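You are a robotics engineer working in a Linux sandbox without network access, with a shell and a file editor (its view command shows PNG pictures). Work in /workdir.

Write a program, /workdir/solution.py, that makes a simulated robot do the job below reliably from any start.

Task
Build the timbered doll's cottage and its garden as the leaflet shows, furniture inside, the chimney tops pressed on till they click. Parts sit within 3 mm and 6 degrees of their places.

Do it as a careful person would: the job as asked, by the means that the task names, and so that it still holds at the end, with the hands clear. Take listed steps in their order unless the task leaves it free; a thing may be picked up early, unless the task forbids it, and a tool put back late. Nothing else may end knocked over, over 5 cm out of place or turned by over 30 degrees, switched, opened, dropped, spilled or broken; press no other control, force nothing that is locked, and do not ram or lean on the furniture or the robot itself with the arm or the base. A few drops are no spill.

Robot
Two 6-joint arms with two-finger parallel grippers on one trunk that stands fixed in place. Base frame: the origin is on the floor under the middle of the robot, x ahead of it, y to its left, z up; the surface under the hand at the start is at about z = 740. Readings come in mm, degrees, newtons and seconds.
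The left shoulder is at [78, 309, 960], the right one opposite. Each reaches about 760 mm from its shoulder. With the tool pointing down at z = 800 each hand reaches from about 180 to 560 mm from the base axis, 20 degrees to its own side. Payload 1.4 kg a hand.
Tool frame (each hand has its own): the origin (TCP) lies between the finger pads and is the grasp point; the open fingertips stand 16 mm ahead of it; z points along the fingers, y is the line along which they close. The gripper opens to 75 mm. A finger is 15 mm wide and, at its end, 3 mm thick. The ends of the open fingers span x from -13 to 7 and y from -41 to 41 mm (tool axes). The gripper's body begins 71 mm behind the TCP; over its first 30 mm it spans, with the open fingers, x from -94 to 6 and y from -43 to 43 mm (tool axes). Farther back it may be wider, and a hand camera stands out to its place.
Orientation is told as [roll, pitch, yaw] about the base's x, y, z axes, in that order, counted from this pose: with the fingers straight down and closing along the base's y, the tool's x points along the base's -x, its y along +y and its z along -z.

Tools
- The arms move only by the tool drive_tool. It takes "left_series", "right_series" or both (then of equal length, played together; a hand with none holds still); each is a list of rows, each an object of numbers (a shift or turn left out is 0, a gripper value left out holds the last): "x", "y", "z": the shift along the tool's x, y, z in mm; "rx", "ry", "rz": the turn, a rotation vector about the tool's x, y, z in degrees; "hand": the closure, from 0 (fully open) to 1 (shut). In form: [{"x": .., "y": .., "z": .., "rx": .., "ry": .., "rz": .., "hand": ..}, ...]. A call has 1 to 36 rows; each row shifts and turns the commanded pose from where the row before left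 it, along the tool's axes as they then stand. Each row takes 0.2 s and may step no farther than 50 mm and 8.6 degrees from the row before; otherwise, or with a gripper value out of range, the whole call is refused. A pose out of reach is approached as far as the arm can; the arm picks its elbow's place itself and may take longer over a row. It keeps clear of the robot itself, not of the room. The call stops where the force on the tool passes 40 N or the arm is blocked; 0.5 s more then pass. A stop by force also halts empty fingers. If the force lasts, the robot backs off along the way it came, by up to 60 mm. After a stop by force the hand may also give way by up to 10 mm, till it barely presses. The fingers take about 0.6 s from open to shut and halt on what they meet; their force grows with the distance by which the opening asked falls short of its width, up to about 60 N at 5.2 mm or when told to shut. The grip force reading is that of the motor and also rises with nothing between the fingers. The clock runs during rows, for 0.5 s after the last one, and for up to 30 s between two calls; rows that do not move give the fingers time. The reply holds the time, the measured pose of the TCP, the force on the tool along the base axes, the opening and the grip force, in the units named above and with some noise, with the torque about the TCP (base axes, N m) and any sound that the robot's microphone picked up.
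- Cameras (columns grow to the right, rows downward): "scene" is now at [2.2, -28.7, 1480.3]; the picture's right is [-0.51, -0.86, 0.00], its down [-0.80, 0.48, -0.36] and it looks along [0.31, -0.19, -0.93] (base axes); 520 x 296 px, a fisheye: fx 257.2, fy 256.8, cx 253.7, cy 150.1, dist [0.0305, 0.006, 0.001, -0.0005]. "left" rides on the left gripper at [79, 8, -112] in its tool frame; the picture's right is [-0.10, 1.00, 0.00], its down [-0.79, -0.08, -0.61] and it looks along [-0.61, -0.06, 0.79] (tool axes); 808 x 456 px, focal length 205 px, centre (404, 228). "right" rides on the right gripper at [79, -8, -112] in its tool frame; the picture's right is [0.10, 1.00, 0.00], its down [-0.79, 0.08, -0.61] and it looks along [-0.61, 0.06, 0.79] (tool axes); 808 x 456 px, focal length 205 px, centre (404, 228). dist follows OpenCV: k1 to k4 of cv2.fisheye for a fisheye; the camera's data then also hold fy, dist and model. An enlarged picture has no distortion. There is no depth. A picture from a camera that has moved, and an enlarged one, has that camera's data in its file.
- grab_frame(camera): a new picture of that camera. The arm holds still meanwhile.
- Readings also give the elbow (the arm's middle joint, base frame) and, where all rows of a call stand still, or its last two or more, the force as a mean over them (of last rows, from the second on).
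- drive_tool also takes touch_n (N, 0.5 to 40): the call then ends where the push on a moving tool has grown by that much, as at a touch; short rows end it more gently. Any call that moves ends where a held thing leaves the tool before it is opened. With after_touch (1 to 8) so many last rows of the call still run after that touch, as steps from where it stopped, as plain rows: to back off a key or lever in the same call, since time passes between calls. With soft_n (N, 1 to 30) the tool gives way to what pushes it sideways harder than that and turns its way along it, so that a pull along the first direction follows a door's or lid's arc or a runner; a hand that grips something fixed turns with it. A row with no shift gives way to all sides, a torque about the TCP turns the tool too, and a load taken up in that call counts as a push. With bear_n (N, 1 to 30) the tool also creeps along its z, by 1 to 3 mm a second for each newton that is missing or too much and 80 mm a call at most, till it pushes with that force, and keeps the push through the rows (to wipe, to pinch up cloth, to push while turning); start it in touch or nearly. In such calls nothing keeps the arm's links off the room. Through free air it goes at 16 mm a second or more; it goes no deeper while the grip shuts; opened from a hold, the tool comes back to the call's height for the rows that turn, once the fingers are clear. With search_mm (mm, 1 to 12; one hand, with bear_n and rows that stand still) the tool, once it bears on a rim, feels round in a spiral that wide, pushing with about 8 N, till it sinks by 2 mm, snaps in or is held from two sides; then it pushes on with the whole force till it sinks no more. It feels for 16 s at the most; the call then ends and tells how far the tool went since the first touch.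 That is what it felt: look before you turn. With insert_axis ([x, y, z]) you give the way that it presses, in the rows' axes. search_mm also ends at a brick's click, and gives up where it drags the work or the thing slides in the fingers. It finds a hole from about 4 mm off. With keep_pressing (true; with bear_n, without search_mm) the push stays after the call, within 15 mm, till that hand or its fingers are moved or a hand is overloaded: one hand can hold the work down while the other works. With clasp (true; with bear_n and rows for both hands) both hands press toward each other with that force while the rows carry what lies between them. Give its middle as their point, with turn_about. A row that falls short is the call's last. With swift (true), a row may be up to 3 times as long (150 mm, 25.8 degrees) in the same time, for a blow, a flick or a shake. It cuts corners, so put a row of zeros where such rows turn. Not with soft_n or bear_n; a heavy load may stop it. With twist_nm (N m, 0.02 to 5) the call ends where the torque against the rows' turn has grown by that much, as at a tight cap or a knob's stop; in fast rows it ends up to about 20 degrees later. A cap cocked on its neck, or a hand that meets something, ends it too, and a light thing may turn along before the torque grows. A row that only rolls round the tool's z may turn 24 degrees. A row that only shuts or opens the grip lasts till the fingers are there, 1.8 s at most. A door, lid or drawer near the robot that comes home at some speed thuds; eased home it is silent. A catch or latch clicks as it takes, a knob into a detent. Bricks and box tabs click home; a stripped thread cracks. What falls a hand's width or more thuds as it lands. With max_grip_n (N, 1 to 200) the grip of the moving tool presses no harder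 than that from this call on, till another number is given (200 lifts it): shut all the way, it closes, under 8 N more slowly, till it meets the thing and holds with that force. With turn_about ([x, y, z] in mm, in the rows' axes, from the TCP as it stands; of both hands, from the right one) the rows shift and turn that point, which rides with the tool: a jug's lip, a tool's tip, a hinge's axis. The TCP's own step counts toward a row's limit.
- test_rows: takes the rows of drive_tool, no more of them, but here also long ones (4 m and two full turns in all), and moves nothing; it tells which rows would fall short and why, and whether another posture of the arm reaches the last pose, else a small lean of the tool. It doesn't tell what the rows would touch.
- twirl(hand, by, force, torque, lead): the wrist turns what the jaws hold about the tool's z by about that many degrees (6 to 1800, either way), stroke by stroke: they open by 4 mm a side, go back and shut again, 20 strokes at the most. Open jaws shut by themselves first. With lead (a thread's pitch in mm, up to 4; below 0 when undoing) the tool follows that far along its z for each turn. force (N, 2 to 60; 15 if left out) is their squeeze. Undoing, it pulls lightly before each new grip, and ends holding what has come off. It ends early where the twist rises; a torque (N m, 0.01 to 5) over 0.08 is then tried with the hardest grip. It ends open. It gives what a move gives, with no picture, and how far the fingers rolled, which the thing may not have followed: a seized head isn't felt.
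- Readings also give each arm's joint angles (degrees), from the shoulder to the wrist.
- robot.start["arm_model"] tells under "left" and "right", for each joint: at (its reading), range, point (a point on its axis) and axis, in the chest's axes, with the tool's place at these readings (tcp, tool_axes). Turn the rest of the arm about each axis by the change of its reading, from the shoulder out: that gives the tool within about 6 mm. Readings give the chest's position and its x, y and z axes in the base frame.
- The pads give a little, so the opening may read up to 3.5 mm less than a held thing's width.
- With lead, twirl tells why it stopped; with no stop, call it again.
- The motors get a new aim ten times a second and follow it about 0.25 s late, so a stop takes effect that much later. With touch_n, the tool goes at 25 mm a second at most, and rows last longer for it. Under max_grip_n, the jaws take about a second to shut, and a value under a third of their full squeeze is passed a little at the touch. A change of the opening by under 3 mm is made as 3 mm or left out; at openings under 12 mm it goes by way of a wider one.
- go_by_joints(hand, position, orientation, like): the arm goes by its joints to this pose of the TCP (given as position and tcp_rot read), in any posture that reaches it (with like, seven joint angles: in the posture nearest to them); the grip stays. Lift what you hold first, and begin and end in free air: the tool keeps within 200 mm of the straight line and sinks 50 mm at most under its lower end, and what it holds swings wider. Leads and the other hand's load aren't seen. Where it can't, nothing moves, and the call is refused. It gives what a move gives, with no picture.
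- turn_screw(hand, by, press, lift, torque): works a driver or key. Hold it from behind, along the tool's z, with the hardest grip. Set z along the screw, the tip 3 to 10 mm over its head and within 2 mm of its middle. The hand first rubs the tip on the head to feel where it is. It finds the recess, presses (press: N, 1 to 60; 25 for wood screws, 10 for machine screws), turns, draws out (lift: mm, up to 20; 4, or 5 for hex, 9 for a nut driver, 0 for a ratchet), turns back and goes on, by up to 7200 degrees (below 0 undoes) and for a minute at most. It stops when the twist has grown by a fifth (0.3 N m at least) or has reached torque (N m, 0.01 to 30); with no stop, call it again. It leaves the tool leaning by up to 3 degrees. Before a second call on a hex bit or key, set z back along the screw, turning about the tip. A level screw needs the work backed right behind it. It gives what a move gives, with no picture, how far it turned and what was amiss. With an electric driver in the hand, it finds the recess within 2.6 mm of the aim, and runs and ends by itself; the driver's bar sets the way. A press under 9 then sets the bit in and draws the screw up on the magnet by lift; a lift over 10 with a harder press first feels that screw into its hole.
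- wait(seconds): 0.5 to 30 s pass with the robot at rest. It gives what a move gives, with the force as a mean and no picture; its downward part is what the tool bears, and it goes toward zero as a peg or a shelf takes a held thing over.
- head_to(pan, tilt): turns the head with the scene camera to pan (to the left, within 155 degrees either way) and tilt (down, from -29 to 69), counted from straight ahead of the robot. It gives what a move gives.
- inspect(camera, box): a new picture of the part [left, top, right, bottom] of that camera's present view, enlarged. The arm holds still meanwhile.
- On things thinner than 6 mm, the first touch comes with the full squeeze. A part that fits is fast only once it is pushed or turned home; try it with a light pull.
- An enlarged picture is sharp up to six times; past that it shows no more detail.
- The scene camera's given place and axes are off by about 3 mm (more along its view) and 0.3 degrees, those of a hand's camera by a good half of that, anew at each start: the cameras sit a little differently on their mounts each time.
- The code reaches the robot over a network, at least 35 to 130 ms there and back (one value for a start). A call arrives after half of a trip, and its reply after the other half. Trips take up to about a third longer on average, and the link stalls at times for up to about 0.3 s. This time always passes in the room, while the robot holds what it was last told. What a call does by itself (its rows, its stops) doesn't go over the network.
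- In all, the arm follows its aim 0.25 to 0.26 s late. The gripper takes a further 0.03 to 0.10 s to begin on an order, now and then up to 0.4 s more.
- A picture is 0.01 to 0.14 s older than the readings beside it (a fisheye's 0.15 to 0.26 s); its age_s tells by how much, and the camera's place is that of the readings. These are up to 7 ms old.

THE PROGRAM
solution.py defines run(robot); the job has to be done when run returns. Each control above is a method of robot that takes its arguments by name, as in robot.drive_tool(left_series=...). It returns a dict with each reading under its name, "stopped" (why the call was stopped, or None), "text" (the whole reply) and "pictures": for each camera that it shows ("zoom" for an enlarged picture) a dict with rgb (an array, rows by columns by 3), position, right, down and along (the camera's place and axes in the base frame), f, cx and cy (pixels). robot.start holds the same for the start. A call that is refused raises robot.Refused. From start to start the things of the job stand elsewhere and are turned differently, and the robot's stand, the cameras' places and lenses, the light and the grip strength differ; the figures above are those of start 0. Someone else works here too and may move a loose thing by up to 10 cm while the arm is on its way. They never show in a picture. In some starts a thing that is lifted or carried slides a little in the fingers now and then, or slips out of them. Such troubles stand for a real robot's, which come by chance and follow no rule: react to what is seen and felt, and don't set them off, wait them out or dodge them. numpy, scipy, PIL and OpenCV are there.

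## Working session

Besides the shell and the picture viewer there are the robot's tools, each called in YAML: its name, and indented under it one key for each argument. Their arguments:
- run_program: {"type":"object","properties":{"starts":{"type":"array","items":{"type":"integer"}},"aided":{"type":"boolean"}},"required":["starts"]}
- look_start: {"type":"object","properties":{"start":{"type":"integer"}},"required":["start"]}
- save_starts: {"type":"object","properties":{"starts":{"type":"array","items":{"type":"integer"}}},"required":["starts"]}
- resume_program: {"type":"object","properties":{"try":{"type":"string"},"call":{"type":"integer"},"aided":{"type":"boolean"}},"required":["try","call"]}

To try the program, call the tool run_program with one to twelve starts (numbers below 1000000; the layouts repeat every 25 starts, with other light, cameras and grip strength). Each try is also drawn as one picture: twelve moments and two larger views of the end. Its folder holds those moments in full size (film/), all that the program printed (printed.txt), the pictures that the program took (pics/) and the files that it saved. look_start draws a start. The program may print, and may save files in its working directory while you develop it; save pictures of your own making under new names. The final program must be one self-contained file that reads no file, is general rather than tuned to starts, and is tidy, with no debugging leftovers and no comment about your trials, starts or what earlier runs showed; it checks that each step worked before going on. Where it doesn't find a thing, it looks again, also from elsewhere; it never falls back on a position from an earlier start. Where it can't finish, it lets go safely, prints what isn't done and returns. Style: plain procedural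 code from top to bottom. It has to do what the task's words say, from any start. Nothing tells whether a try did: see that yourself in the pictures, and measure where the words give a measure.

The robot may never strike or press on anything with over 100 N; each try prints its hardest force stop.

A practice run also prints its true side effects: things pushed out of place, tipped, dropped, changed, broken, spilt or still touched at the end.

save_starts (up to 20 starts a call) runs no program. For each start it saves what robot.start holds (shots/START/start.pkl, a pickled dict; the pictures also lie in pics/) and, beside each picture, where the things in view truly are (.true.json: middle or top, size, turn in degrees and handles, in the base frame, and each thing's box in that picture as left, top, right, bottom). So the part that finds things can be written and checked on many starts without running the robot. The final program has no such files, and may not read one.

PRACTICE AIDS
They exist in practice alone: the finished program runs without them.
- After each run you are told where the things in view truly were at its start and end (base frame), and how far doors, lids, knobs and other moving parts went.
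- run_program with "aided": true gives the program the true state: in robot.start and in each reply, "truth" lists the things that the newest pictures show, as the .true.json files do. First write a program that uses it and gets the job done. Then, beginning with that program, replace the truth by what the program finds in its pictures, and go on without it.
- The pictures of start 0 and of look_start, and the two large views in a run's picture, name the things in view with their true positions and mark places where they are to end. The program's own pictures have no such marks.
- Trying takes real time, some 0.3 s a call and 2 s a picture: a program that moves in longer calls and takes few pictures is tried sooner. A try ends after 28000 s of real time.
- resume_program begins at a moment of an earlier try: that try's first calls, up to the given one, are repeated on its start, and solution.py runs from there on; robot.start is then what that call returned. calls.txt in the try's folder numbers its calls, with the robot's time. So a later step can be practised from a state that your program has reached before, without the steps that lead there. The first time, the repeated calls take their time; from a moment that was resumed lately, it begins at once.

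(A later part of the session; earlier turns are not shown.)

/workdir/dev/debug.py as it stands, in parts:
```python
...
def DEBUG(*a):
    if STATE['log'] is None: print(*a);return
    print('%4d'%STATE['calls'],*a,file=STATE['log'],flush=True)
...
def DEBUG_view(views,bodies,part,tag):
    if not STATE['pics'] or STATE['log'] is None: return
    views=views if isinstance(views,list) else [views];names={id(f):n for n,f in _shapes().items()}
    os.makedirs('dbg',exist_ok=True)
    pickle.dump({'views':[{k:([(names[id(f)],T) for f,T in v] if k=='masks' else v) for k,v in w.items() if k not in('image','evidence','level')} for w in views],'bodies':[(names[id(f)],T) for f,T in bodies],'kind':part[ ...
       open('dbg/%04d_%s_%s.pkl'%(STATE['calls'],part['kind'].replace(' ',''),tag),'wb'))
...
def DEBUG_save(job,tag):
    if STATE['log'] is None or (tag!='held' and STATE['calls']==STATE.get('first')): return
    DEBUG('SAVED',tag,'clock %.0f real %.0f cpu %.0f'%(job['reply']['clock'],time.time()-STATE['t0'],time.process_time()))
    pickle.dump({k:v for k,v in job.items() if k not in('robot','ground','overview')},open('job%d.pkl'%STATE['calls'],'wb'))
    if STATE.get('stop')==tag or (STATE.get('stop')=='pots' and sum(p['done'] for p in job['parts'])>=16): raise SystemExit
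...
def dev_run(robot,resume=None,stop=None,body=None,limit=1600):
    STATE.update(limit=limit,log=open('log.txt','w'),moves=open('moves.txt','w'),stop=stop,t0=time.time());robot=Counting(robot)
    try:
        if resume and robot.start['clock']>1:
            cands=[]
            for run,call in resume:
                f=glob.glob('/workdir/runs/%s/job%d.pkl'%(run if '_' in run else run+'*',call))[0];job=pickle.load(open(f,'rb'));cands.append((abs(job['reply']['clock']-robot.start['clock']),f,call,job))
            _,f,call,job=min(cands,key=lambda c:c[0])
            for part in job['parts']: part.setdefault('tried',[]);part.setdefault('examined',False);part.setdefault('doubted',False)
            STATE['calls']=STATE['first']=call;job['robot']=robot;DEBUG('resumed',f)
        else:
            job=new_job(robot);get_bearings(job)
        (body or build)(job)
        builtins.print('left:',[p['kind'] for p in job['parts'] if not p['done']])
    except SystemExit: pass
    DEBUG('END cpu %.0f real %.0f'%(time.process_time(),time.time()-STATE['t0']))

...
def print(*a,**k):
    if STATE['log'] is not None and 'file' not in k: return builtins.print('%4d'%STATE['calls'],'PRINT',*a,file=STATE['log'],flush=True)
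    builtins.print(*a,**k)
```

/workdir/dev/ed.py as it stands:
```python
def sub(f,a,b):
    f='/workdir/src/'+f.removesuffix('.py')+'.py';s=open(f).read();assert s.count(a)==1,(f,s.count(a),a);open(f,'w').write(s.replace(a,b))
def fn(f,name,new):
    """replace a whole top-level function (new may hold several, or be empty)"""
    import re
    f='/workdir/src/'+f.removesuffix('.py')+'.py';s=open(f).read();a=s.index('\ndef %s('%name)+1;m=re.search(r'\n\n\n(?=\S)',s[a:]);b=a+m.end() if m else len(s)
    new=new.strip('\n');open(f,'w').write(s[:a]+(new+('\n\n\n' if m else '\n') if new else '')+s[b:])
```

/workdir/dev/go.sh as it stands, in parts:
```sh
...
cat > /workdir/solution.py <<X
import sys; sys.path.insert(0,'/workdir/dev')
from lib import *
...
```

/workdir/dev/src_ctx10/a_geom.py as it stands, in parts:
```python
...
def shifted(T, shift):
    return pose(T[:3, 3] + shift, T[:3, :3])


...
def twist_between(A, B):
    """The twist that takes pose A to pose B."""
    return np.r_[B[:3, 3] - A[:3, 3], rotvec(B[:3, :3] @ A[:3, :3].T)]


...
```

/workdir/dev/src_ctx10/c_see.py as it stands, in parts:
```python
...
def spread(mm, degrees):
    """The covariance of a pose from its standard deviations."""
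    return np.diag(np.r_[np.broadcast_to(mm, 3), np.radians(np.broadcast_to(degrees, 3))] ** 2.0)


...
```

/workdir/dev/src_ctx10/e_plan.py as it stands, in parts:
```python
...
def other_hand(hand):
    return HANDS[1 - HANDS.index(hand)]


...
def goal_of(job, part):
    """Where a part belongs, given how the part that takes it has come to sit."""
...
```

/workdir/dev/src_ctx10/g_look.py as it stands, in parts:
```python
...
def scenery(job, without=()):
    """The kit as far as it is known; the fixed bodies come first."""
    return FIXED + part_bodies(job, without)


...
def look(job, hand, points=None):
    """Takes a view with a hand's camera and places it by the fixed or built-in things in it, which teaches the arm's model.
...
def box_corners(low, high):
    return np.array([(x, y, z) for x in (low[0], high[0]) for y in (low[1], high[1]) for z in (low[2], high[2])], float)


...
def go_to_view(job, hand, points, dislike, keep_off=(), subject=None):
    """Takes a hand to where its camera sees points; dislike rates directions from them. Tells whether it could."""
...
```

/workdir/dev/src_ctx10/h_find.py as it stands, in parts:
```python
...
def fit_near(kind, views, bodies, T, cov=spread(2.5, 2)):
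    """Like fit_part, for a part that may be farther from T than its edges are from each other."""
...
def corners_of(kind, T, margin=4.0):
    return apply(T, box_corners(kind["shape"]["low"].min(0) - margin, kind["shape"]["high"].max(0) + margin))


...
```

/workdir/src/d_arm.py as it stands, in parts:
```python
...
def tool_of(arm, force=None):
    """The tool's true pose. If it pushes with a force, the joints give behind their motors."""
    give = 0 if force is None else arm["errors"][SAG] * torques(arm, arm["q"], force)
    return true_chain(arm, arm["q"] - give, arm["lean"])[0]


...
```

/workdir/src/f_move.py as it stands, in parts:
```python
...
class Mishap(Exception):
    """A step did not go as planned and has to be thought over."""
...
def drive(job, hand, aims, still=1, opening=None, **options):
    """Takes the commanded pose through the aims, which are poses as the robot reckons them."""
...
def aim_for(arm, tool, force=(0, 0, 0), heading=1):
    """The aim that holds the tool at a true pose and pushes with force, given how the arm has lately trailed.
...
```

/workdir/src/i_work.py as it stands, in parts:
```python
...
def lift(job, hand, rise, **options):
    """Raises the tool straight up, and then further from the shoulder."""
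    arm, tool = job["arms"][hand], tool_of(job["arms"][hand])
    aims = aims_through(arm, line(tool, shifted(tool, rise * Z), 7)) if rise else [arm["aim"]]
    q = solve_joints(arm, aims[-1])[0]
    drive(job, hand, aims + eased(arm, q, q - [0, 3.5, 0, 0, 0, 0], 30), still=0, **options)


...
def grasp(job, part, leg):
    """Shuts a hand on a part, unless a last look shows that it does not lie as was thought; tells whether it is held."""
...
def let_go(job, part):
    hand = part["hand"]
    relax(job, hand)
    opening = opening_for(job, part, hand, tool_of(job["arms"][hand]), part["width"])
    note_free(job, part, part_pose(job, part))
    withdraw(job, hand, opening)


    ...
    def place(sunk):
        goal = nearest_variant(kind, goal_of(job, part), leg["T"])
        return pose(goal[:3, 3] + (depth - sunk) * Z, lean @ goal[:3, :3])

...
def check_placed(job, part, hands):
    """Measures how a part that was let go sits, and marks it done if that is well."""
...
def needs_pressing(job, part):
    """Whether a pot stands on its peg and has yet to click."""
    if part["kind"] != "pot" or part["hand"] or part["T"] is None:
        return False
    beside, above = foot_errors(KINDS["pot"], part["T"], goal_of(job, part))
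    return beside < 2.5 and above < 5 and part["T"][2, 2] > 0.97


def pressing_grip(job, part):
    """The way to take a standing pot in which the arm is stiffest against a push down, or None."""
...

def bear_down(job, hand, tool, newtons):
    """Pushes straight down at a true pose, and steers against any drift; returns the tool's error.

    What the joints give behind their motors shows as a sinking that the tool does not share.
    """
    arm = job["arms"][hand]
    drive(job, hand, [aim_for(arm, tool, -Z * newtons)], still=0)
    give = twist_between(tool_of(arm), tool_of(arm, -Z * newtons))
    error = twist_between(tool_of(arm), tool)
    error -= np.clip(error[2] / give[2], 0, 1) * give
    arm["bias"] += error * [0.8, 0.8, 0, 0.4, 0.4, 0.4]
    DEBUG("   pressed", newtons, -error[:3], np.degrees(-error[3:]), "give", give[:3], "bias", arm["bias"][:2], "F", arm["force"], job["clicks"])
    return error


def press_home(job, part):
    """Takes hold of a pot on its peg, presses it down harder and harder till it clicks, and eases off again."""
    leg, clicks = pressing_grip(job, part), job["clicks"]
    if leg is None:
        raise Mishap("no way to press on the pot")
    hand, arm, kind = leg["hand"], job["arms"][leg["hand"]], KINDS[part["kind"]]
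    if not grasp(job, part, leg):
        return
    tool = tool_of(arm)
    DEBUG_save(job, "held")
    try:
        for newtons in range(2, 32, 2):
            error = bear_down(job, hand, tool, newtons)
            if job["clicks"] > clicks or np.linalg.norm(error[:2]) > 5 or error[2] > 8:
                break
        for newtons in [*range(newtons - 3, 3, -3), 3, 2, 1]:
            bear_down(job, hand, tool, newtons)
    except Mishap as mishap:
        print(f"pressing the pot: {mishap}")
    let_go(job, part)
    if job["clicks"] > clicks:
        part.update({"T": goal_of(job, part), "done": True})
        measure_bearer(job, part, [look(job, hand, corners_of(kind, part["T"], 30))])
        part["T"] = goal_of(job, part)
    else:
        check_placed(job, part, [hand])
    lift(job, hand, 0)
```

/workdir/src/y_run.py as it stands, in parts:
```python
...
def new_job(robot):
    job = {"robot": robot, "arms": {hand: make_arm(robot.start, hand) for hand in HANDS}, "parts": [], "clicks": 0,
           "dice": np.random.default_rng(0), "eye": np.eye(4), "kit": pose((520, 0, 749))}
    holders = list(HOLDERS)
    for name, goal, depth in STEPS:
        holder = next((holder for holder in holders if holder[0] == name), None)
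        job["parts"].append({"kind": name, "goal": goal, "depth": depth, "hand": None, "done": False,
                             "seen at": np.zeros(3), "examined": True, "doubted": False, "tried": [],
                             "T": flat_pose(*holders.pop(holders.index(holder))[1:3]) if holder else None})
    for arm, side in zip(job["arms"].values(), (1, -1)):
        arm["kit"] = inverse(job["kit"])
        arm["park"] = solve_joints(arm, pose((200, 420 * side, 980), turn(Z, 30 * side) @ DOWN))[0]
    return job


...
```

```bash
cd /workdir; sed -n 95,236p src/c_see.py; grep -n "^def " src/h_find.py src/a_geom.py src/b_kit.py | cut -c1-150; grep -n "def fit_near" -A22 src/h_find.py;  grep -n "def is_there" -A16 src/h_find.py
```

```text
        thinning = min(1, 2 * most / (np.minimum(share, 1).sum() + 1))
        cell = pitch * max(1 / thinning, share.mean() if len(share) else 0)
        chosen = form["lot"][keep] < share * thinning
        keep, run = keep[chosen], unit(run[chosen])
        found.append((np.full(len(keep), index), np.round(pixel[keep] / cell), form["at"][keep], pixel[keep], depth[keep],
                      np.c_[-run[:, 1], run[:, 0]]))
    body, cell, at, pixel, depth, normal = (np.concatenate(column) for column in zip(*found))
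    n = len(body)
    met, colour, facing = cast(bodies + view["masks"], origin, rays(view, np.r_[pixel, pixel - normal, pixel + normal]))
    _, before, after = lit(colour, facing[:, 2:]).reshape(3, n, 3)
    masked = (before[:, 0] < 0) | (after[:, 0] < 0)
    keep = np.flatnonzero((met[:n] > depth - 0.15) & (np.linalg.norm(after - before, axis=1) > 14) & ~masked)
    # Edges that fall together in the picture count once.
    keep = keep[np.unique(np.c_[body, cell][keep], axis=0, return_index=True)[1]]
    return {"body": body[keep], "at": at[keep], "normal": normal[keep], "before": before[keep], "after": after[keep]}


def edge_points(edges, bodies):
    points = np.zeros_like(edges["at"])
    for index in np.unique(edges["body"]):
        mine = edges["body"] == index
        points[mine] = apply(bodies[index][1], edges["at"][mine])
    return points


def edge_response(view, edges, pixel, reach):
    """How steep the picture is at whole pixels along each edge's normal, and how much it looks like that edge."""
    steps = np.arange(-reach - 2, reach + 3)
    profile = sample(view, pixel[:, None] + steps[None, :, None] * edges["normal"][:, None]) / view["gain"]
    slope = np.linalg.norm(profile[:, 3:-1] - profile[:, 1:-3], axis=2)
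    logs = np.log(profile + 20)
    before, after = logs[:, :-4] - np.log(edges["before"] + 20)[:, None], logs[:, 4:] - np.log(edges["after"] + 20)[:, None]
    fainter = (after - before) * np.sign((edges["before"] - edges["after"]).sum(1))[:, None, None]
    miss = colour_miss(before, 1.2, 0.6, 0.28) + colour_miss(after, 1.2, 0.6, 0.28) + colour_miss(fainter, 1.0, 0.5, 0.22)
    strength = (slope / (0.15 * np.linalg.norm(edges["after"] - edges["before"], axis=1)[:, None] + 6)) ** 2
    return slope, strength / (1 + strength) * 1.6 / (1 + miss)


def colour_miss(ratio, darker, brighter, hue_scale):
    """The squared size of a logarithmic colour ratio, with shade forgiven more than hue."""
    shade = ratio.mean(-1)
    return (shade / np.where(shade < 0, darker, brighter)) ** 2 + ((ratio - shade[..., None]) ** 2).sum(-1) / hue_scale ** 2


def edge_matches(view, edges, pixel, reach):
    """For each edge point the three best places along its normal, and their quality."""
    slope, quality = edge_response(view, edges, pixel, reach + 1)
    left, middle, right = slope[:, :-2], slope[:, 1:-1], slope[:, 2:]
    quality = np.where((middle >= left) & (middle > right), quality[:, 1:-1], 0)
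    offset = np.arange(-reach, reach + 1) + 0.5 * (left - right) / np.minimum(left - 2 * middle + right, -1e-6)
    light = edges["after"].sum(1), edges["before"].sum(1)
    offset += BLOOM * ((light[0] - light[1]) / (light[0] + light[1]))[:, None]
    best = np.argsort(-quality, axis=1)[:, :3]
    return np.take_along_axis(offset, best, 1), np.take_along_axis(quality, best, 1)


def edge_gradient(view, points, normal):
    """How far an edge point moves along its normal in the picture, per millimetre in space."""
    local = apply(inverse(view["T"]), points)
    g = np.c_[normal, -(normal * local[:, :2]).sum(1) / local[:, 2]] * (view["f"] / local[:, 2:])
    return g @ view["T"][:3, :3].T


def pick_matches(offset, quality, moved, sigma):
    """The residual and weight of the match that best suits the present fit."""
    residual = offset - moved[:, None]
    weight = np.where(quality > 0.12, quality, 0) / (1 + (residual / sigma) ** 2) ** 2
    best = weight.argmax(1)[:, None]
    return np.take_along_axis(residual, best, 1)[:, 0], np.take_along_axis(weight, best, 1)[:, 0]


def spread(mm, degrees):
    """The covariance of a pose from its standard deviations."""
    return np.diag(np.r_[np.broadcast_to(mm, 3), np.radians(np.broadcast_to(degrees, 3))] ** 2.0)


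def best_shift(view, edges, pixel, reach):
    """The shift of all edge points in the picture that most of them agree with."""
    quality = edge_response(view, edges, pixel, reach)[1]
    grid = np.mgrid[-reach:reach + 1, -reach:reach + 1].reshape(2, -1).T
    grid = grid[np.linalg.norm(grid, axis=1) <= reach]
    heading = np.round(np.arctan2(edges["normal"][:, 1], edges["normal"][:, 0]) * 12 / np.pi).astype(int) % 24
    votes = np.zeros(len(grid))
    for h in np.unique(heading):
        mine = heading == h
        at = grid @ unit(edges["normal"][mine].mean(0))
        votes += np.interp(at, np.arange(-reach, reach + 1), quality[mine].sum(0)) / mine.sum() ** 0.25
    return grid[votes.argmax()]


def view_slack(view, point):
    """How far what one view tells of a pose may be off, however sharp it is: most of all along its line of sight."""
    sight = point - view["T"][:3, 3]
    slack = spread(0.15, 0.2)
    slack[:3, :3] += np.outer(sight, sight) * 0.005 ** 2
    return slack


def fit(views, bodies, wanted, T, cov, camera=False, reaches=(5, 3, 2), search=0, most=900):
    """Refines the pose T, of the wanted bodies or of the camera, so that their edges meet those seen.

    Returns the pose, its covariance and the share of the edges that were found.
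    """
    prior, information = T, np.linalg.inv(cov)
    bodies, views = list(bodies), list(views)
    for stage, reach in enumerate(([search] if search else []) + list(reaches)):
        if camera:
            views = [dict(view, T=T) for view in views]
        else:
            for index in wanted:
                bodies[index] = (bodies[index][0], T)
        groups = []
        for view in views:
            edges = visible_edges(view, bodies, wanted, 3.0, most)
            if len(edges["at"]) < 6:
                continue
            points = edge_points(edges, bodies)
            pixel = project(view, points)[0]
            g = edge_gradient(view, points, edges["normal"])
            J = np.c_[g, np.cross(points - T[:3, 3], g)] * (-1 if camera else 1)
            slack = view_slack(view, T[:3, 3]) * (len(views) > 1)
            if search and stage == 0:
                offset = edges["normal"] @ best_shift(view, edges, pixel, reach)
                groups.append((J, np.tile(offset[:, None], 3), np.full((len(J), 3), 0.2), slack))
            else:
                groups.append((J, *edge_matches(view, edges, pixel, reach), slack))
        if not groups:
            return prior, cov, 0.0
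        away, twists = twist_between(prior, T), np.zeros((len(groups), 6))
        for sigma in np.geomspace(reach * 0.9, max(0.7, reach * 0.3), 6):
            told, met = [], []
            for (J, offset, quality, slack), own in zip(groups, twists):
                residual, weight = pick_matches(offset, quality, J @ own, sigma)
                weighted = J.T * weight / (1.5 * max(1.0, sigma)) ** 2
                damping = np.linalg.inv(np.eye(6) + weighted @ J @ slack)
                told.append((damping @ weighted @ J, damping @ weighted @ (residual + J @ own), slack))
                met.append((weight > 0.08) & (np.abs(residual) < 1.2))
            normal_matrix = information + sum(A for A, _, _ in told)
            twist = np.linalg.solve(normal_matrix, sum(b for _, b, _ in told) - information @ away)
            twists = [twist + slack @ (b - A @ twist) for A, b, slack in told]
        T = nudged(T, twist)
    return T, np.linalg.inv(normal_matrix), float(np.concatenate(met).mean())
src/h_find.py:13:def tone(colours):
src/h_find.py:21:def mismatch(seen, expected):
src/h_find.py:27:def weigh(view, bodies, scale):
src/h_find.py:41:def aspects_of(kind):
src/h_find.py:61:def rests_of(kind, firmness=0.1):
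src/h_find.py:76:def dropped(kind, poses, ground):
src/h_find.py:83:def support_for(kind, poses, views):
src/h_find.py:103:def exact_support(kind, T, view):
src/h_find.py:115:def jostled(kind, poses, twists):
src/h_find.py:124:def climb(poses, rate, vary):
src/h_find.py:138:def guesses_in(kind, view, cells, dice):
src/h_find.py:155:def guesses_around(kind, rest, middle, dice):
src/h_find.py:161:def settle(name, guesses, views, ground, dice):
src/h_find.py:181:def oddities(view):
src/h_find.py:196:def fit_part(kind, views, bodies, T, cov, reaches=(8, 5, 3, 2), search=0):
src/h_find.py:200:def fit_near(kind, views, bodies, T, cov=spread(2.5, 2)):
src/h_find.py:224:def fit_lying(kind, views, bodies, T, ground):
src/h_find.py:240:def look_alikes(kind, T):
src/h_find.py:247:def merit(kind, T, views, found):
src/h_find.py:255:def best_fit(trials, views, bodies, ground):
src/h_find.py:265:def identify(job, view, patch, names, bodies):
src/h_find.py:277:def missing_parts(job):
src/h_find.py:281:def take_stock(job, hand, region, but=None):
src/h_find.py:325:def within(corners, point):
src/h_find.py:329:def corners_of(kind, T, margin=4.0):
src/h_find.py:333:def spots_on(kind, T):
src/h_find.py:340:def area_from(kind, T, view):
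src/h_find.py:344:def edges_found(kind, view, bodies, T):
src/h_find.py:348:def is_there(kind, T, views, bodies, found):
src/h_find.py:353:def is_gone(job, part, view):
src/h_find.py:362:def pose_from(job, part, views):
src/h_find.py:373:def examine(job, part):
src/h_find.py:393:def nearer_hand(job, y):
src/h_find.py:397:def survey(job, wanted, near):
src/a_geom.py:14:def unit(v):
src/a_geom.py:19:def rodrigues(radians):
src/a_geom.py:23:def turn(axis, degrees):
src/a_geom.py:27:def rotvec(R):
src/a_geom.py:31:def pose(p=(0, 0, 0), R=None):
src/a_geom.py:39:def flat_pose(x, y, z=0.0, yaw=0.0):
src/a_geom.py:43:def inverse(T):
src/a_geom.py:47:def apply(T, points):
src/a_geom.py:51:def shifted(T, shift):
src/a_geom.py:55:def turned(T, R, about):
src/a_geom.py:59:def nudged(T, twist):
src/a_geom.py:64:def twist_between(A, B):
src/a_geom.py:69:def gap(A, B):
src/a_geom.py:75:def yaw_of(T):
src/a_geom.py:79:def angle_between(a, b):
src/a_geom.py:90:def solid(points, colour, smooth=False):
src/a_geom.py:110:def block(x0, x1, y0, y1, z0, z1, colour):
src/a_geom.py:114:def box(x, y, dx, dy, z0, z1, colour):
src/a_geom.py:118:def circle(x, y, z, radius, n=20):
src/a_geom.py:123:def cone(x, y, r0, r1, z0, z1, colour, n=20):
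src/a_geom.py:127:def disc(x, y, radius, z0, z1, colour, n=20):
src/a_geom.py:131:def ring(x, y, inner, outer, z0, z1, colour, n=16):
src/a_geom.py:136:def frame(x, y, dx, dy, side, end, z0, z1, colour):
src/a_geom.py:142:def skin(solids, spacing):
src/a_geom.py:154:def shape(solids, spacing=1.5):
src/b_kit.py:26:def lathe(profile, colour):
src/b_kit.py:39:def prism(outline, x0, x1, colour):
src/b_kit.py:43:def painted(y0, y1, z0, z1, colour):
src/b_kit.py:47:def foot(dx, dy, inset, height, colour):
src/b_kit.py:53:def wall_solids(length, studs=(), sill=True):
src/b_kit.py:60:def gable_solids():
src/b_kit.py:65:def fence_solids():
src/b_kit.py:71:def loft_solids():
src/b_kit.py:80:def roof_solids():
src/b_kit.py:87:def chimney_solids():
src/b_kit.py:92:def post_solids():
src/b_kit.py:105:def garden_solids():
src/b_kit.py:114:def holder_solids(x, y, length, height):
src/b_kit.py:120:def kind(solids, faces, turns=(0, 180)):
src/b_kit.py:134:def wall_kind(solids, length):
src/b_kit.py:213:def finger_solids(side, colour, grow=0.0):
200:def fit_near(kind, views, bodies, T, cov=spread(2.5, 2)):
201-    """Like fit_part, for a part that may be farther from T than its edges are from each other."""
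202-    tables, root, dice = [], np.linalg.cholesky(cov), np.random.default_rng(0)
203-    for view in views:
204-        edges = visible_edges(view, bodies + [(kind["shape"], T)], [len(bodies)], 4.0, 200)
205-        if len(edges["at"]) > 5:
206-            points = apply(T, edges["at"])
207-            g = edge_gradient(view, points, edges["normal"])
208-            J = np.c_[g, np.cross(points - apply(T, kind["middle"]), g)] @ root
209-            reach = int(np.clip(2.5 * np.linalg.norm(J, axis=1).mean(), 8, 70))
210-            quality = edge_response(view, edges, project(view, points)[0], reach)[1].astype(np.float32)
211-            tables.append((J, reach, cv2.GaussianBlur(quality, (21, 1), 1 + reach / 25)))
212-
213-    def rate(trials):
214-        agreed = [quality[np.arange(len(J)), np.clip(trials @ J.T + reach + 0.5, 0, 2 * reach).astype(int)].sum(1) / np.sqrt(len(J))
215-                  for J, reach, quality in tables]
216-        return sum(agreed) - 0.03 * (trials ** 2).sum(1)
217-
218-    guesses = climb(dice.normal(0, 1, (3000, 6)), rate, lambda trials, step: trials + dice.normal(0, step / 4, trials.shape))[0]
219-    fits = [fit_part(kind, views, bodies, T, cov, (14, 8, 5, 3, 2)),
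220-            fit_part(kind, views, bodies, jostled(kind, T[None], guesses[:1] @ root.T)[0], cov, (5, 3, 2))]
221-    return fits[int(fits[1][2] > fits[0][2] + 0.02)]
222-
348:def is_there(kind, T, views, bodies, found):
349-    """Whether a fit is to be believed: most of its edges were found, or a fair share of them and its colours."""
350-    return found > 0.6 or found > 0.3 and sum(exact_support(kind, T, weigh(view, bodies, 6))[0] for view in views) > 0
351-
352-
353-def is_gone(job, part, view):
354-    """Whether a view that was weighed without a part is better explained so, and lacks the part's edges."""
355-    kind, T = KINDS[part["kind"]], part["T"]
356-    total, shown = exact_support(kind, T, view)
357-    pixels = shown * (view["f"] / project(view, T[:3, 3])[1]) ** 2
358-    return (shown > 0.6 * area_from(kind, T, view) and pixels > 200 and total < -0.3 * shown
359-            and edges_found(kind, view, scenery(job, [part]), T) < 0.3)
360-
361-
362-def pose_from(job, part, views):
363-    """How a part lies near where it was thought to, judged from several views; None if it is not there."""
364-    kind, bodies, ground, dice = KINDS[part["kind"]], scenery(job, [part]), ground_of(job, [part]), job["dice"]
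```

```bash
cd /workdir; sed -n 150,256p src/b_kit.py | cut -c1-200
```

```text
    "loft": kind(loft_solids(), [(1, (-20, 20, -2.5, 2.5, 5, 29)), (0, (-20, 20, -2.5, 2.5, 5, 29)),
                                 (2, (-48, 48, -60, 60, 0, 5))], (0,)),
    "cot": kind([block(-10, 10, -18, 15.6, 0, 8, OAK), block(-10, 10, 15.6, 18, 0, 17, OAK),
                 block(-6.8, 6.8, 7.4, 14.7, 8, 11.5, WHITE), block(-9.4, 9.4, -17.3, 6, 8, 11.7, PINK)],
                [(0, (-10, 10, -18, 18, 0, 10)), (1, (-10, 10, -18, 18, 0, 8)), (1, (-10, 10, 15.6, 18, 10, 17)),
                 (2, (-9, 9, -17, 6, 0, 11.7))], (0,)),
    "gable": kind(gable_solids(), [(0, (-2, 2, -41, 41, 0, 49)), (1, (-2, 2, -30, 30, 0, 8)), (2, (-2, 2, -3, 3, 0, 49))]),
    "roof": kind(roof_solids(), [(0, (-4, 4, -37, 81, 56, 68)), (1, (-5, 5, -53, -43, 69.4, 76)),
                                 (1, (-10, 10, -59, -37, 52, 69.4)), (0, (-10, 10, -59, -37, 52, 69.4))], (0,)),
    "chimney": kind(chimney_solids(), [(0, (-11, 11, -17, 17, 10, 24)), (1, (-11, 11, -17, 17, 10, 24)),
                                       (0, (-10, 10, -11, 11, 0, 20)), (1, (-10, 10, -11, 11, 0, 20)),
                                       (2, (-10, 10, -6, 6, 0, 24))]),
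    "pot": kind(lathe([(6, 0), (6, 2), (5.5, 3), (5.25, 12), (6, 13), (6, 15)], CLAY)
                + [disc(0, 0, 4, 15, 15.1, SOOT), disc(0, 0, 3.05, -0.05, 0, HOLLOW)],
                [(0, (-6, 6, -1, 1, 0, 15)), (2, (-6, 6, -6, 6, 0, 15))], ()),
    "barrel": kind(lathe([(9.3, 0), (10.6, 8.7), (10.6, 16.3), (9.3, 25)], CASK),
                   [(0, (-10.6, 10.6, -1, 1, 5, 20)), (2, (-9, 9, -9, 9, 0, 25))], ()),
    "tree": kind(lathe([(1.9, 0), (3.5, 2.5), (3.5, 36.5)], BARK)
                 + lathe([(5, 36.5), (13.1, 41.5), (16.1, 53), (13.2, 64.5), (4.9, 70.6)], LEAF),
                 [(0, (-3.5, 3.5, -1, 1, 3, 36)), (0, (-16.1, 16.1, -1, 1, 48, 58))], ()),
    "fence": kind(fence_solids(), [(0, (-2, 2, -31, 31, 0, 27)), (1, (-2, 2, -31, 31, 1, 10)), (2, (-2, 2, -29, 29, 0, 28.8))]),
}

# The leaflet's steps in order: the kind of part, its place, and how deep it is sunk into what takes it.
STEPS = [
    ("stair", flat_pose(15, 28, LAWN_Z), 4), ("fireplace", flat_pose(0, -41, LAWN_Z), 4),
    ("long wall", flat_pose(40, 0, LAWN_Z), 58),
    ("side wall", flat_pose(0, -70, LAWN_Z, 90), 58), ("side wall", flat_pose(0, 70, LAWN_Z, 90), 58),
    ("door", flat_pose(-40, 0, LAWN_Z), 58),
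    ("window", flat_pose(-40, -45, LAWN_Z), 58), ("window", flat_pose(-40, 45, LAWN_Z), 58),
    ("loft", flat_pose(0, 0, POST_Z), 4),
    ("cot", flat_pose(0, 33, LOFT_Z), 3),
    ("gable", flat_pose(0, 70, LOFT_Z, 90), 8), ("gable", flat_pose(0, -70, LOFT_Z, 90), 8),
    ("roof", flat_pose(0, 0, ROOF_Z), 6),
    ("chimney", flat_pose(0, -48, STUB_Z), 8.6),
    ("pot", flat_pose(0, -38, CAP_Z), 7), ("pot", flat_pose(0, -58, CAP_Z), 7),
    ("barrel", flat_pose(-36, -103, LAWN_Z), 4), ("tree", flat_pose(-28, 106.2, LAWN_Z), 11.6),
    ("fence", flat_pose(-100, 52.1, LAWN_Z), 8), ("fence", flat_pose(-100, -52.1, LAWN_Z), 8),
]
BEARERS = {"cot": "loft", "gable": "loft", "chimney": "roof", "pot": "chimney"}

# The holders that are fixed to the mat: what they are made for, their place, the slot's length and depth.
HOLDERS = [("long wall", 33.6, 232, 134, 13), ("side wall", -70.4, 200, 74, 13), ("side wall", -18.4, 200, 74, 13),
           ("door", -18.4, 320, 34, 13), ("window", -70.4, 320, 44, 13), ("window", -122.4, 182, 44, 13),
           ("gable", -126.4, -215, 60, 7.8), ("gable", -74.4, -215, 60, 7.8),
           ("fence", -156.4, 55, 62, 9.8), ("fence", -156.4, -55, 62, 9.8)]

FIXED = ([(shape(solids), np.eye(4)) for solids in
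          [garden_solids(), post_solids(), [block(*MAT_BOX, TABLE_Z, 0, MAT)],
           [box(-216.5, 45, 20, 20, 0, 14, PINE), disc(-216.5, 45, 4, 14, 14.1, OAK)]]
          + [holder_solids(*holder[1:]) for holder in HOLDERS]])


# ---------------------------------------------------------------------------
# The robot's own shape
# ---------------------------------------------------------------------------

# Sections of a finger: z, its rear edge and its thickness. The front edge is straight.
FINGER = [(16, -5, 1.9), (8, -13, 3.2), (-4, -23.5, 5.2), (-16, -33.5, 8.5), (-30, -47.5, 14.5),
          (-42, -62, 19.5), (-52, -90, 23.5), (-62, -94, 23.5)]
FINGER_FRONT = 6.3


def finger_solids(side, colour, grow=0.0):
    sections = [[(x, side * y, z + grow) for x in (rear - grow, FINGER_FRONT + grow) for y in (-grow, thick + grow)]
                for z, rear, thick in FINGER]
    return [solid(a + b, colour) for a, b in zip(sections, sections[1:])] + [
        block(-94, FINGER_FRONT, 0, side * 24, -70, -62, colour)]


PALM = [block(-96, 7, -44, 44, -84, -61, MASK), disc(-44, 0, 31, -175, -84, MASK, 12),
        block(-96, -72, -16, 16, -105, -84, MASK), block(-15, 75, -14, 14, -126, -114, MASK),
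        block(70, 102, -23, 23, -135, -102, MASK)]
LINKS = [block(-42, 42, -45, 45, 85, 309, MASK), block(-55, 55, -45, 45, -45, 292, MASK),
         block(-88, 35, -42, 42, -38, 106, MASK)]
WRIST = np.array([-44, 0, -166.3])

FINGER_SHAPES = [shape(finger_solids(side, STEEL)[:-1]) for side in (-1, 1)]
FINGER_MASKS = [shape(finger_solids(side, MASK, 0.7), 50) for side in (-1, 1)]
PALM_MASK, LINK_MASKS = shape(PALM, 50), [shape([link], 50) for link in LINKS]
FINGER_SKIN = np.r_[skin(finger_solids(1, MASK)[:3], 2.5), skin(finger_solids(1, MASK)[3:], 7)]
PALM_SKIN, LINK_SKINS = skin(PALM, 16), [skin([link], 40) for link in LINKS]
HAND_CORNERS = np.array([[x, side * y, z, 1] for side in (-1, 1) for x, y, z in
                         ((6, 4, 16), (-5, 4, 16), (-94, 40, -58), (100, 22, -104), (-44, 45, -200))])
# What the robot keeps clear of itself: the hulls of the fingers, the palm, and the camera with some room.
FINGER_HULL = skin([solid(np.concatenate([piece["points"] for piece in finger_solids(1, MASK)]), MASK)], 9) + 0.01 * Y
HAND_HULL = np.r_[FINGER_HULL, FINGER_HULL * [1, -1, 1], skin(PALM[:-1] + [block(62, 110, -31, 31, -143, -94, MASK)], 18)]
HULL_OPENS = np.outer(np.sign(HAND_HULL[:, 1]) * (np.arange(len(HAND_HULL)) < 2 * len(FINGER_HULL)), Y / 2)
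FINGER_SWEEP = np.concatenate([skin(finger_solids(1, MASK)[k:k + 2], spacing) for k, spacing in ((0, 3.5), (2, 7), (4, 11))])
FINGER_SWEEP[:, 1] += np.where(FINGER_SWEEP[:, 1] > 0.5, 3, 0.1)
FINGER_SWEEP = np.r_[FINGER_SWEEP, FINGER_SWEEP * [1, -1, 1]]
PALM_SWEEP = np.r_[PALM_SKIN, skin(PALM, 40) - 35 * Z]
HAND_OUTLINE = np.array([(x, side * y, z) for side in (-1, 1) for z in (16, 10, 4, -3, -10, -18, -27, -38, -50, -62)
                         for x in np.linspace(np.interp(z, *np.array(FINGER)[::-1, :2].T), FINGER_FRONT, 3)
                         for y in (0.1, 6 + np.interp(z, *np.array(FINGER)[::-1, ::2].T))]
                        + [(x, y, z) for x, z in ((-96, -84), (-75, -175), (7, -84), (102, -102), (102, -135), (60, -114)) for y in (-20, 20)])

# Where the arms must not go: the table, the leaning leaflet behind the mat, and the room's right side.
# Parts may lie before the leaflet's ends, so only a hand that takes them may go there.
EASEL = [solid([(x, y, z) for y in (-half, half) for x, z in ((front, TABLE_Z), (240, 270), (400, 270), (400, TABLE_Z))], MASK)
         for half, front in ((170, 78), (290, 145), (290, 78))]
LEAFLET, AROUND_LEAFLET = shape(EASEL[:2], 999), shape(EASEL[2:], 999)
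ROOM = shape([block(TABLE_FRONT, 900, -900, 900, -200, TABLE_Z, MASK), block(-900, 900, -900, -665, -200, 900, MASK)] + EASEL[:2], 999)
# The robot's platform, the mast of its head and the feet of its arms, in the base frame.
TRUNK, TRUNK_MASK = (shape([block(-300, 160 + more, -420, 420, 785, 856 + more, MASK), block(-300, 130, -420, 420, 500, 785, MASK),
                            block(-300, 40, -70, 70, 842, 1600, MASK)] + [disc(60, y, 48, 842, 985, MASK, 12) for y in (-300, 300)], 999)
                     for more in (0, 12))
```

```bash
cd /workdir; cat > dev/t.py <<'EOF'
import sys;sys.path.insert(0,'/workdir/dev')
from ed import *
fn('i_work','bear_down','''def bear_down(job, hand, tool, newtons):
    """Pushes straight down at a true pose, and steers along the ridge, where the gables rock; returns the tool's error.

    What the joints give behind their motors shows as a sinking that the tool does not share.
    """
    arm = job["arms"][hand]
    drive(job, hand, [aim_for(arm, tool, -Z * newtons)], still=0)
    give = twist_between(tool_of(arm), tool_of(arm, -Z * newtons))[:3]
    error = twist_between(tool_of(arm), tool)[:3]
    error -= np.clip(error[2] / give[2], 0, 1.3) * give
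    arm["bias"][1] += 0.7 * error[1]
    DEBUG("   pressed", newtons, -error, "give", give, "bias", arm["bias"][:2], "F", arm["force"], job["clicks"])
    return error


def measure_stack(job, hands):
    """Measures how the roof and the chimney sit; returns how far they lie beside their places along the ridge."""
    stack = [part for part in job["parts"] if part["kind"] in ("roof", "chimney")]
    views = [look(job, hand, np.r_[corners_of(KINDS["roof"], stack[0]["T"], 20), np.zeros((1, 3))]) for hand in hands]
    for part in stack:
        T, _, found = fit_near(KINDS[part["kind"]], views, scenery(job, [part]), part["T"], spread((1, 2, 0.4), 0.5))
        DEBUG("   stack", part["kind"], "%.2f" % found, ["%.2f" % v["found"] for v in views], twist_between(part["goal"], T)[:3], np.degrees(twist_between(part["goal"], T)[3:]))
        DEBUG_view(views, scenery(job, [part]), dict(part, T=T), "stack")
        part["T"] = T if found > 0.4 else part["T"]
    for pot in job["parts"]:
        if pot["clicked"] and not pot["hand"]:
            pot["T"] = goal_of(job, pot)
    return np.mean([part["T"][1, 3] - part["goal"][1, 3] for part in stack])


def press_on(job, part):
    """Presses a held pot down harder and harder till it clicks, and eases off again."""
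    hand, clicks = part["hand"], job["clicks"]
    tool = tool_of(job["arms"][hand])
    try:
        for newtons in range(2, 34, 2):
            error = bear_down(job, hand, tool, newtons)
            if job["clicks"] > clicks or np.linalg.norm(error[:2]) > 6 or error[2] > 8:
                break
        for newtons in [*range(newtons - 3, 3, -3), 3, 2, 1]:
            bear_down(job, hand, tool, newtons)
    finally:
        part["clicked"] = job["clicks"] > clicks


def centre_stack(job, hand, hands):
    """With a pot in a hand's fingers, eases the roof along its ridge till it is in its place."""
    for _ in range(5):
        beside = measure_stack(job, hands)
        if abs(beside) < 0.7:
            break
        tool = shifted(tool_of(job["arms"][hand]), -np.clip(beside, -4, 4) * Y)
        any(abs(bear_down(job, hand, tool, 1)[1]) < 0.4 for _ in range(6))
''')
fn('i_work','press_home','''def press_home(job, part):
    """Takes hold of a pot on its peg, makes it click, and sets right what that has shifted."""
    leg = pressing_grip(job, part)
    if leg is None:
        raise Mishap("no way to press on the pot")
    if not grasp(job, part, leg):
        return
    hand, helper = leg["hand"], other_hand(leg["hand"])
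    arm, hands = job["arms"][hand], [hand]
    bias = arm["bias"].copy()
    DEBUG_save(job, "held")
    try:
        if not part["clicked"]:
            press_on(job, part)
        top = box_corners((-45, -85, ROOF_Z), (45, 85, CAP_Z))
        hands += [helper] * go_to_view(job, helper, top, lambda sides: 4 * sides[:, 1] ** 2 + 2 * sides[:, 2] ** 2)
        centre_stack(job, hand, hands)
    except Mishap as mishap:
        print(f"pressing the pot: {mishap}")
    arm["bias"] = bias
    let_go(job, part)
    beside = measure_stack(job, hands)
    if part["clicked"]:
        part.update({"examined": True, "done": abs(beside) < 1 + 0.15 * len(part["tried"])})
    else:
        check_placed(job, part, hands)
    lift(job, hand, 0)
''')
sub('y_run','''"doubted": False, "tried": [],''','''"doubted": False, "clicked": False, "tried": [],''')
sub('i_work','''"""Whether a pot stands on its peg and has yet to click."""''','''"""Whether a part is a pot that stands on its peg."""''')
EOF
python3 dev/t.py; sed -i "s/part.setdefault('doubted',False)/part.setdefault('doubted',False);part.setdefault('clicked',False)/" dev/debug.py; python3 dev/names.py; dev/go.sh "resume=[('044_start15',871)],stop='pots',limit=1200"; sed -n 48,60p src/e_plan.py
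```

```text
unused set()
def part_bodies(job, without=()):
    """The parts that are known to be somewhere; those that are built in come first."""
    return [(KINDS[part["kind"]]["shape"], part_pose(job, part)) for part in sorted(job["parts"], key=lambda part: not part["done"])
            if (part["hand"] or part["T"] is not None) and not any(part is other for other in without)]


def obstacles(bodies):
    """The planes and bounding boxes of all solids of bodies, in the kit's frame."""
    planes, low, high = [], [], []
    for form, T in bodies:
        planes.append(form["planes"] @ inverse(T))
        middle, half = apply(T, (form["low"] + form["high"]) / 2), (form["high"] - form["low"]) / 2 @ np.abs(T[:3, :3].T)
        low.append(middle - half)
```

resume_program:
  try: "044_start15"
  call: 871

```text
start 15: the program ran to its end; ended at 1847 s after 171 calls; force stops 0; side effects: none; picture: runs/049_start15/film.png
truly, at the start (base frame, mm): long wall panel middle [578.0, 202.0, 778.0], turned -90.0 degrees; red door panel middle [526.0, 290.0, 778.0], turned -90.0 degrees; side wall panel middle [474.0, 170.0, 778.0], turned -90.0 degrees; window panel middle [474.0, 290.0, 778.0], turned -90.0 degrees; side wall panel middle [526.0, 170.0, 778.0], turned -90.0 degrees; window panel middle [422.0, 152.0, 778.0], turned -90.0 degrees; brick fireplace middle [343.0, 340.0, 772.0], turned 82.0 degrees; stair flight middle [500.0, 211.0, 773.0], turned 95.0 degrees; loft floor middle [342.0, 205.0, 763.0], turned -90.0 degrees; gable panel middle [418.0, -245.0, 774.0], turned -90.0 degrees; gable panel middle [470.0, -245.0, 774.0], turned -90.0 degrees; attic cot middle [372.0, -365.0, 757.0], turned -5.0 degrees; slate roof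 middle [613.0, -334.0, 788.0], turned -11.0 degrees; chimney stack middle [373.0, -179.0, 764.0], turned -139.0 degrees; picket fence middle [388.0, 25.0, 763.0], turned -90.0 degrees; picket fence middle [388.0, -85.0, 763.0], turned -90.0 degrees
truly, at the end (base frame, mm): red door panel middle [505.0, -30.0, 792.0], turned -91.0 degrees; side wall panel middle [544.0, -99.0, 792.0], turned 0.0 degrees; window panel middle [505.0, -75.0, 792.0], turned -90.0 degrees; side wall panel middle [545.0, 40.0, 792.0], turned 0.0 degrees; window panel middle [505.0, 15.0, 792.0], turned -90.0 degrees; loft floor middle [545.0, -30.0, 835.0], turned -90.0 degrees; gable panel middle [546.0, -100.0, 851.0], turned -180.0 degrees; slate roof middle [546.0, -30.0, 860.0], turned -90.0 degrees; chimney stack middle [546.0, -78.0, 906.0], turned -89.0 degrees; picket fence middle [388.0, 25.0, 763.0], turned -90.0 degrees; picket fence middle [388.0, -85.0, 763.0], turned -90.0 degrees; tiny apple tree middle [352.0, -17.0, 760.0], turned 178.0 degrees; rain butt middle [388.0, 86.0, 761.0], turned 90.0 degrees; chimney top middle [546.0, -68.0, 922.0], turned 168.0 degrees; chimney top middle [546.0, -88.0, 922.0], turned -155.0 degrees; cottage base middle [517.0, -30.0, 787.0], turned -90.0 degrees
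```

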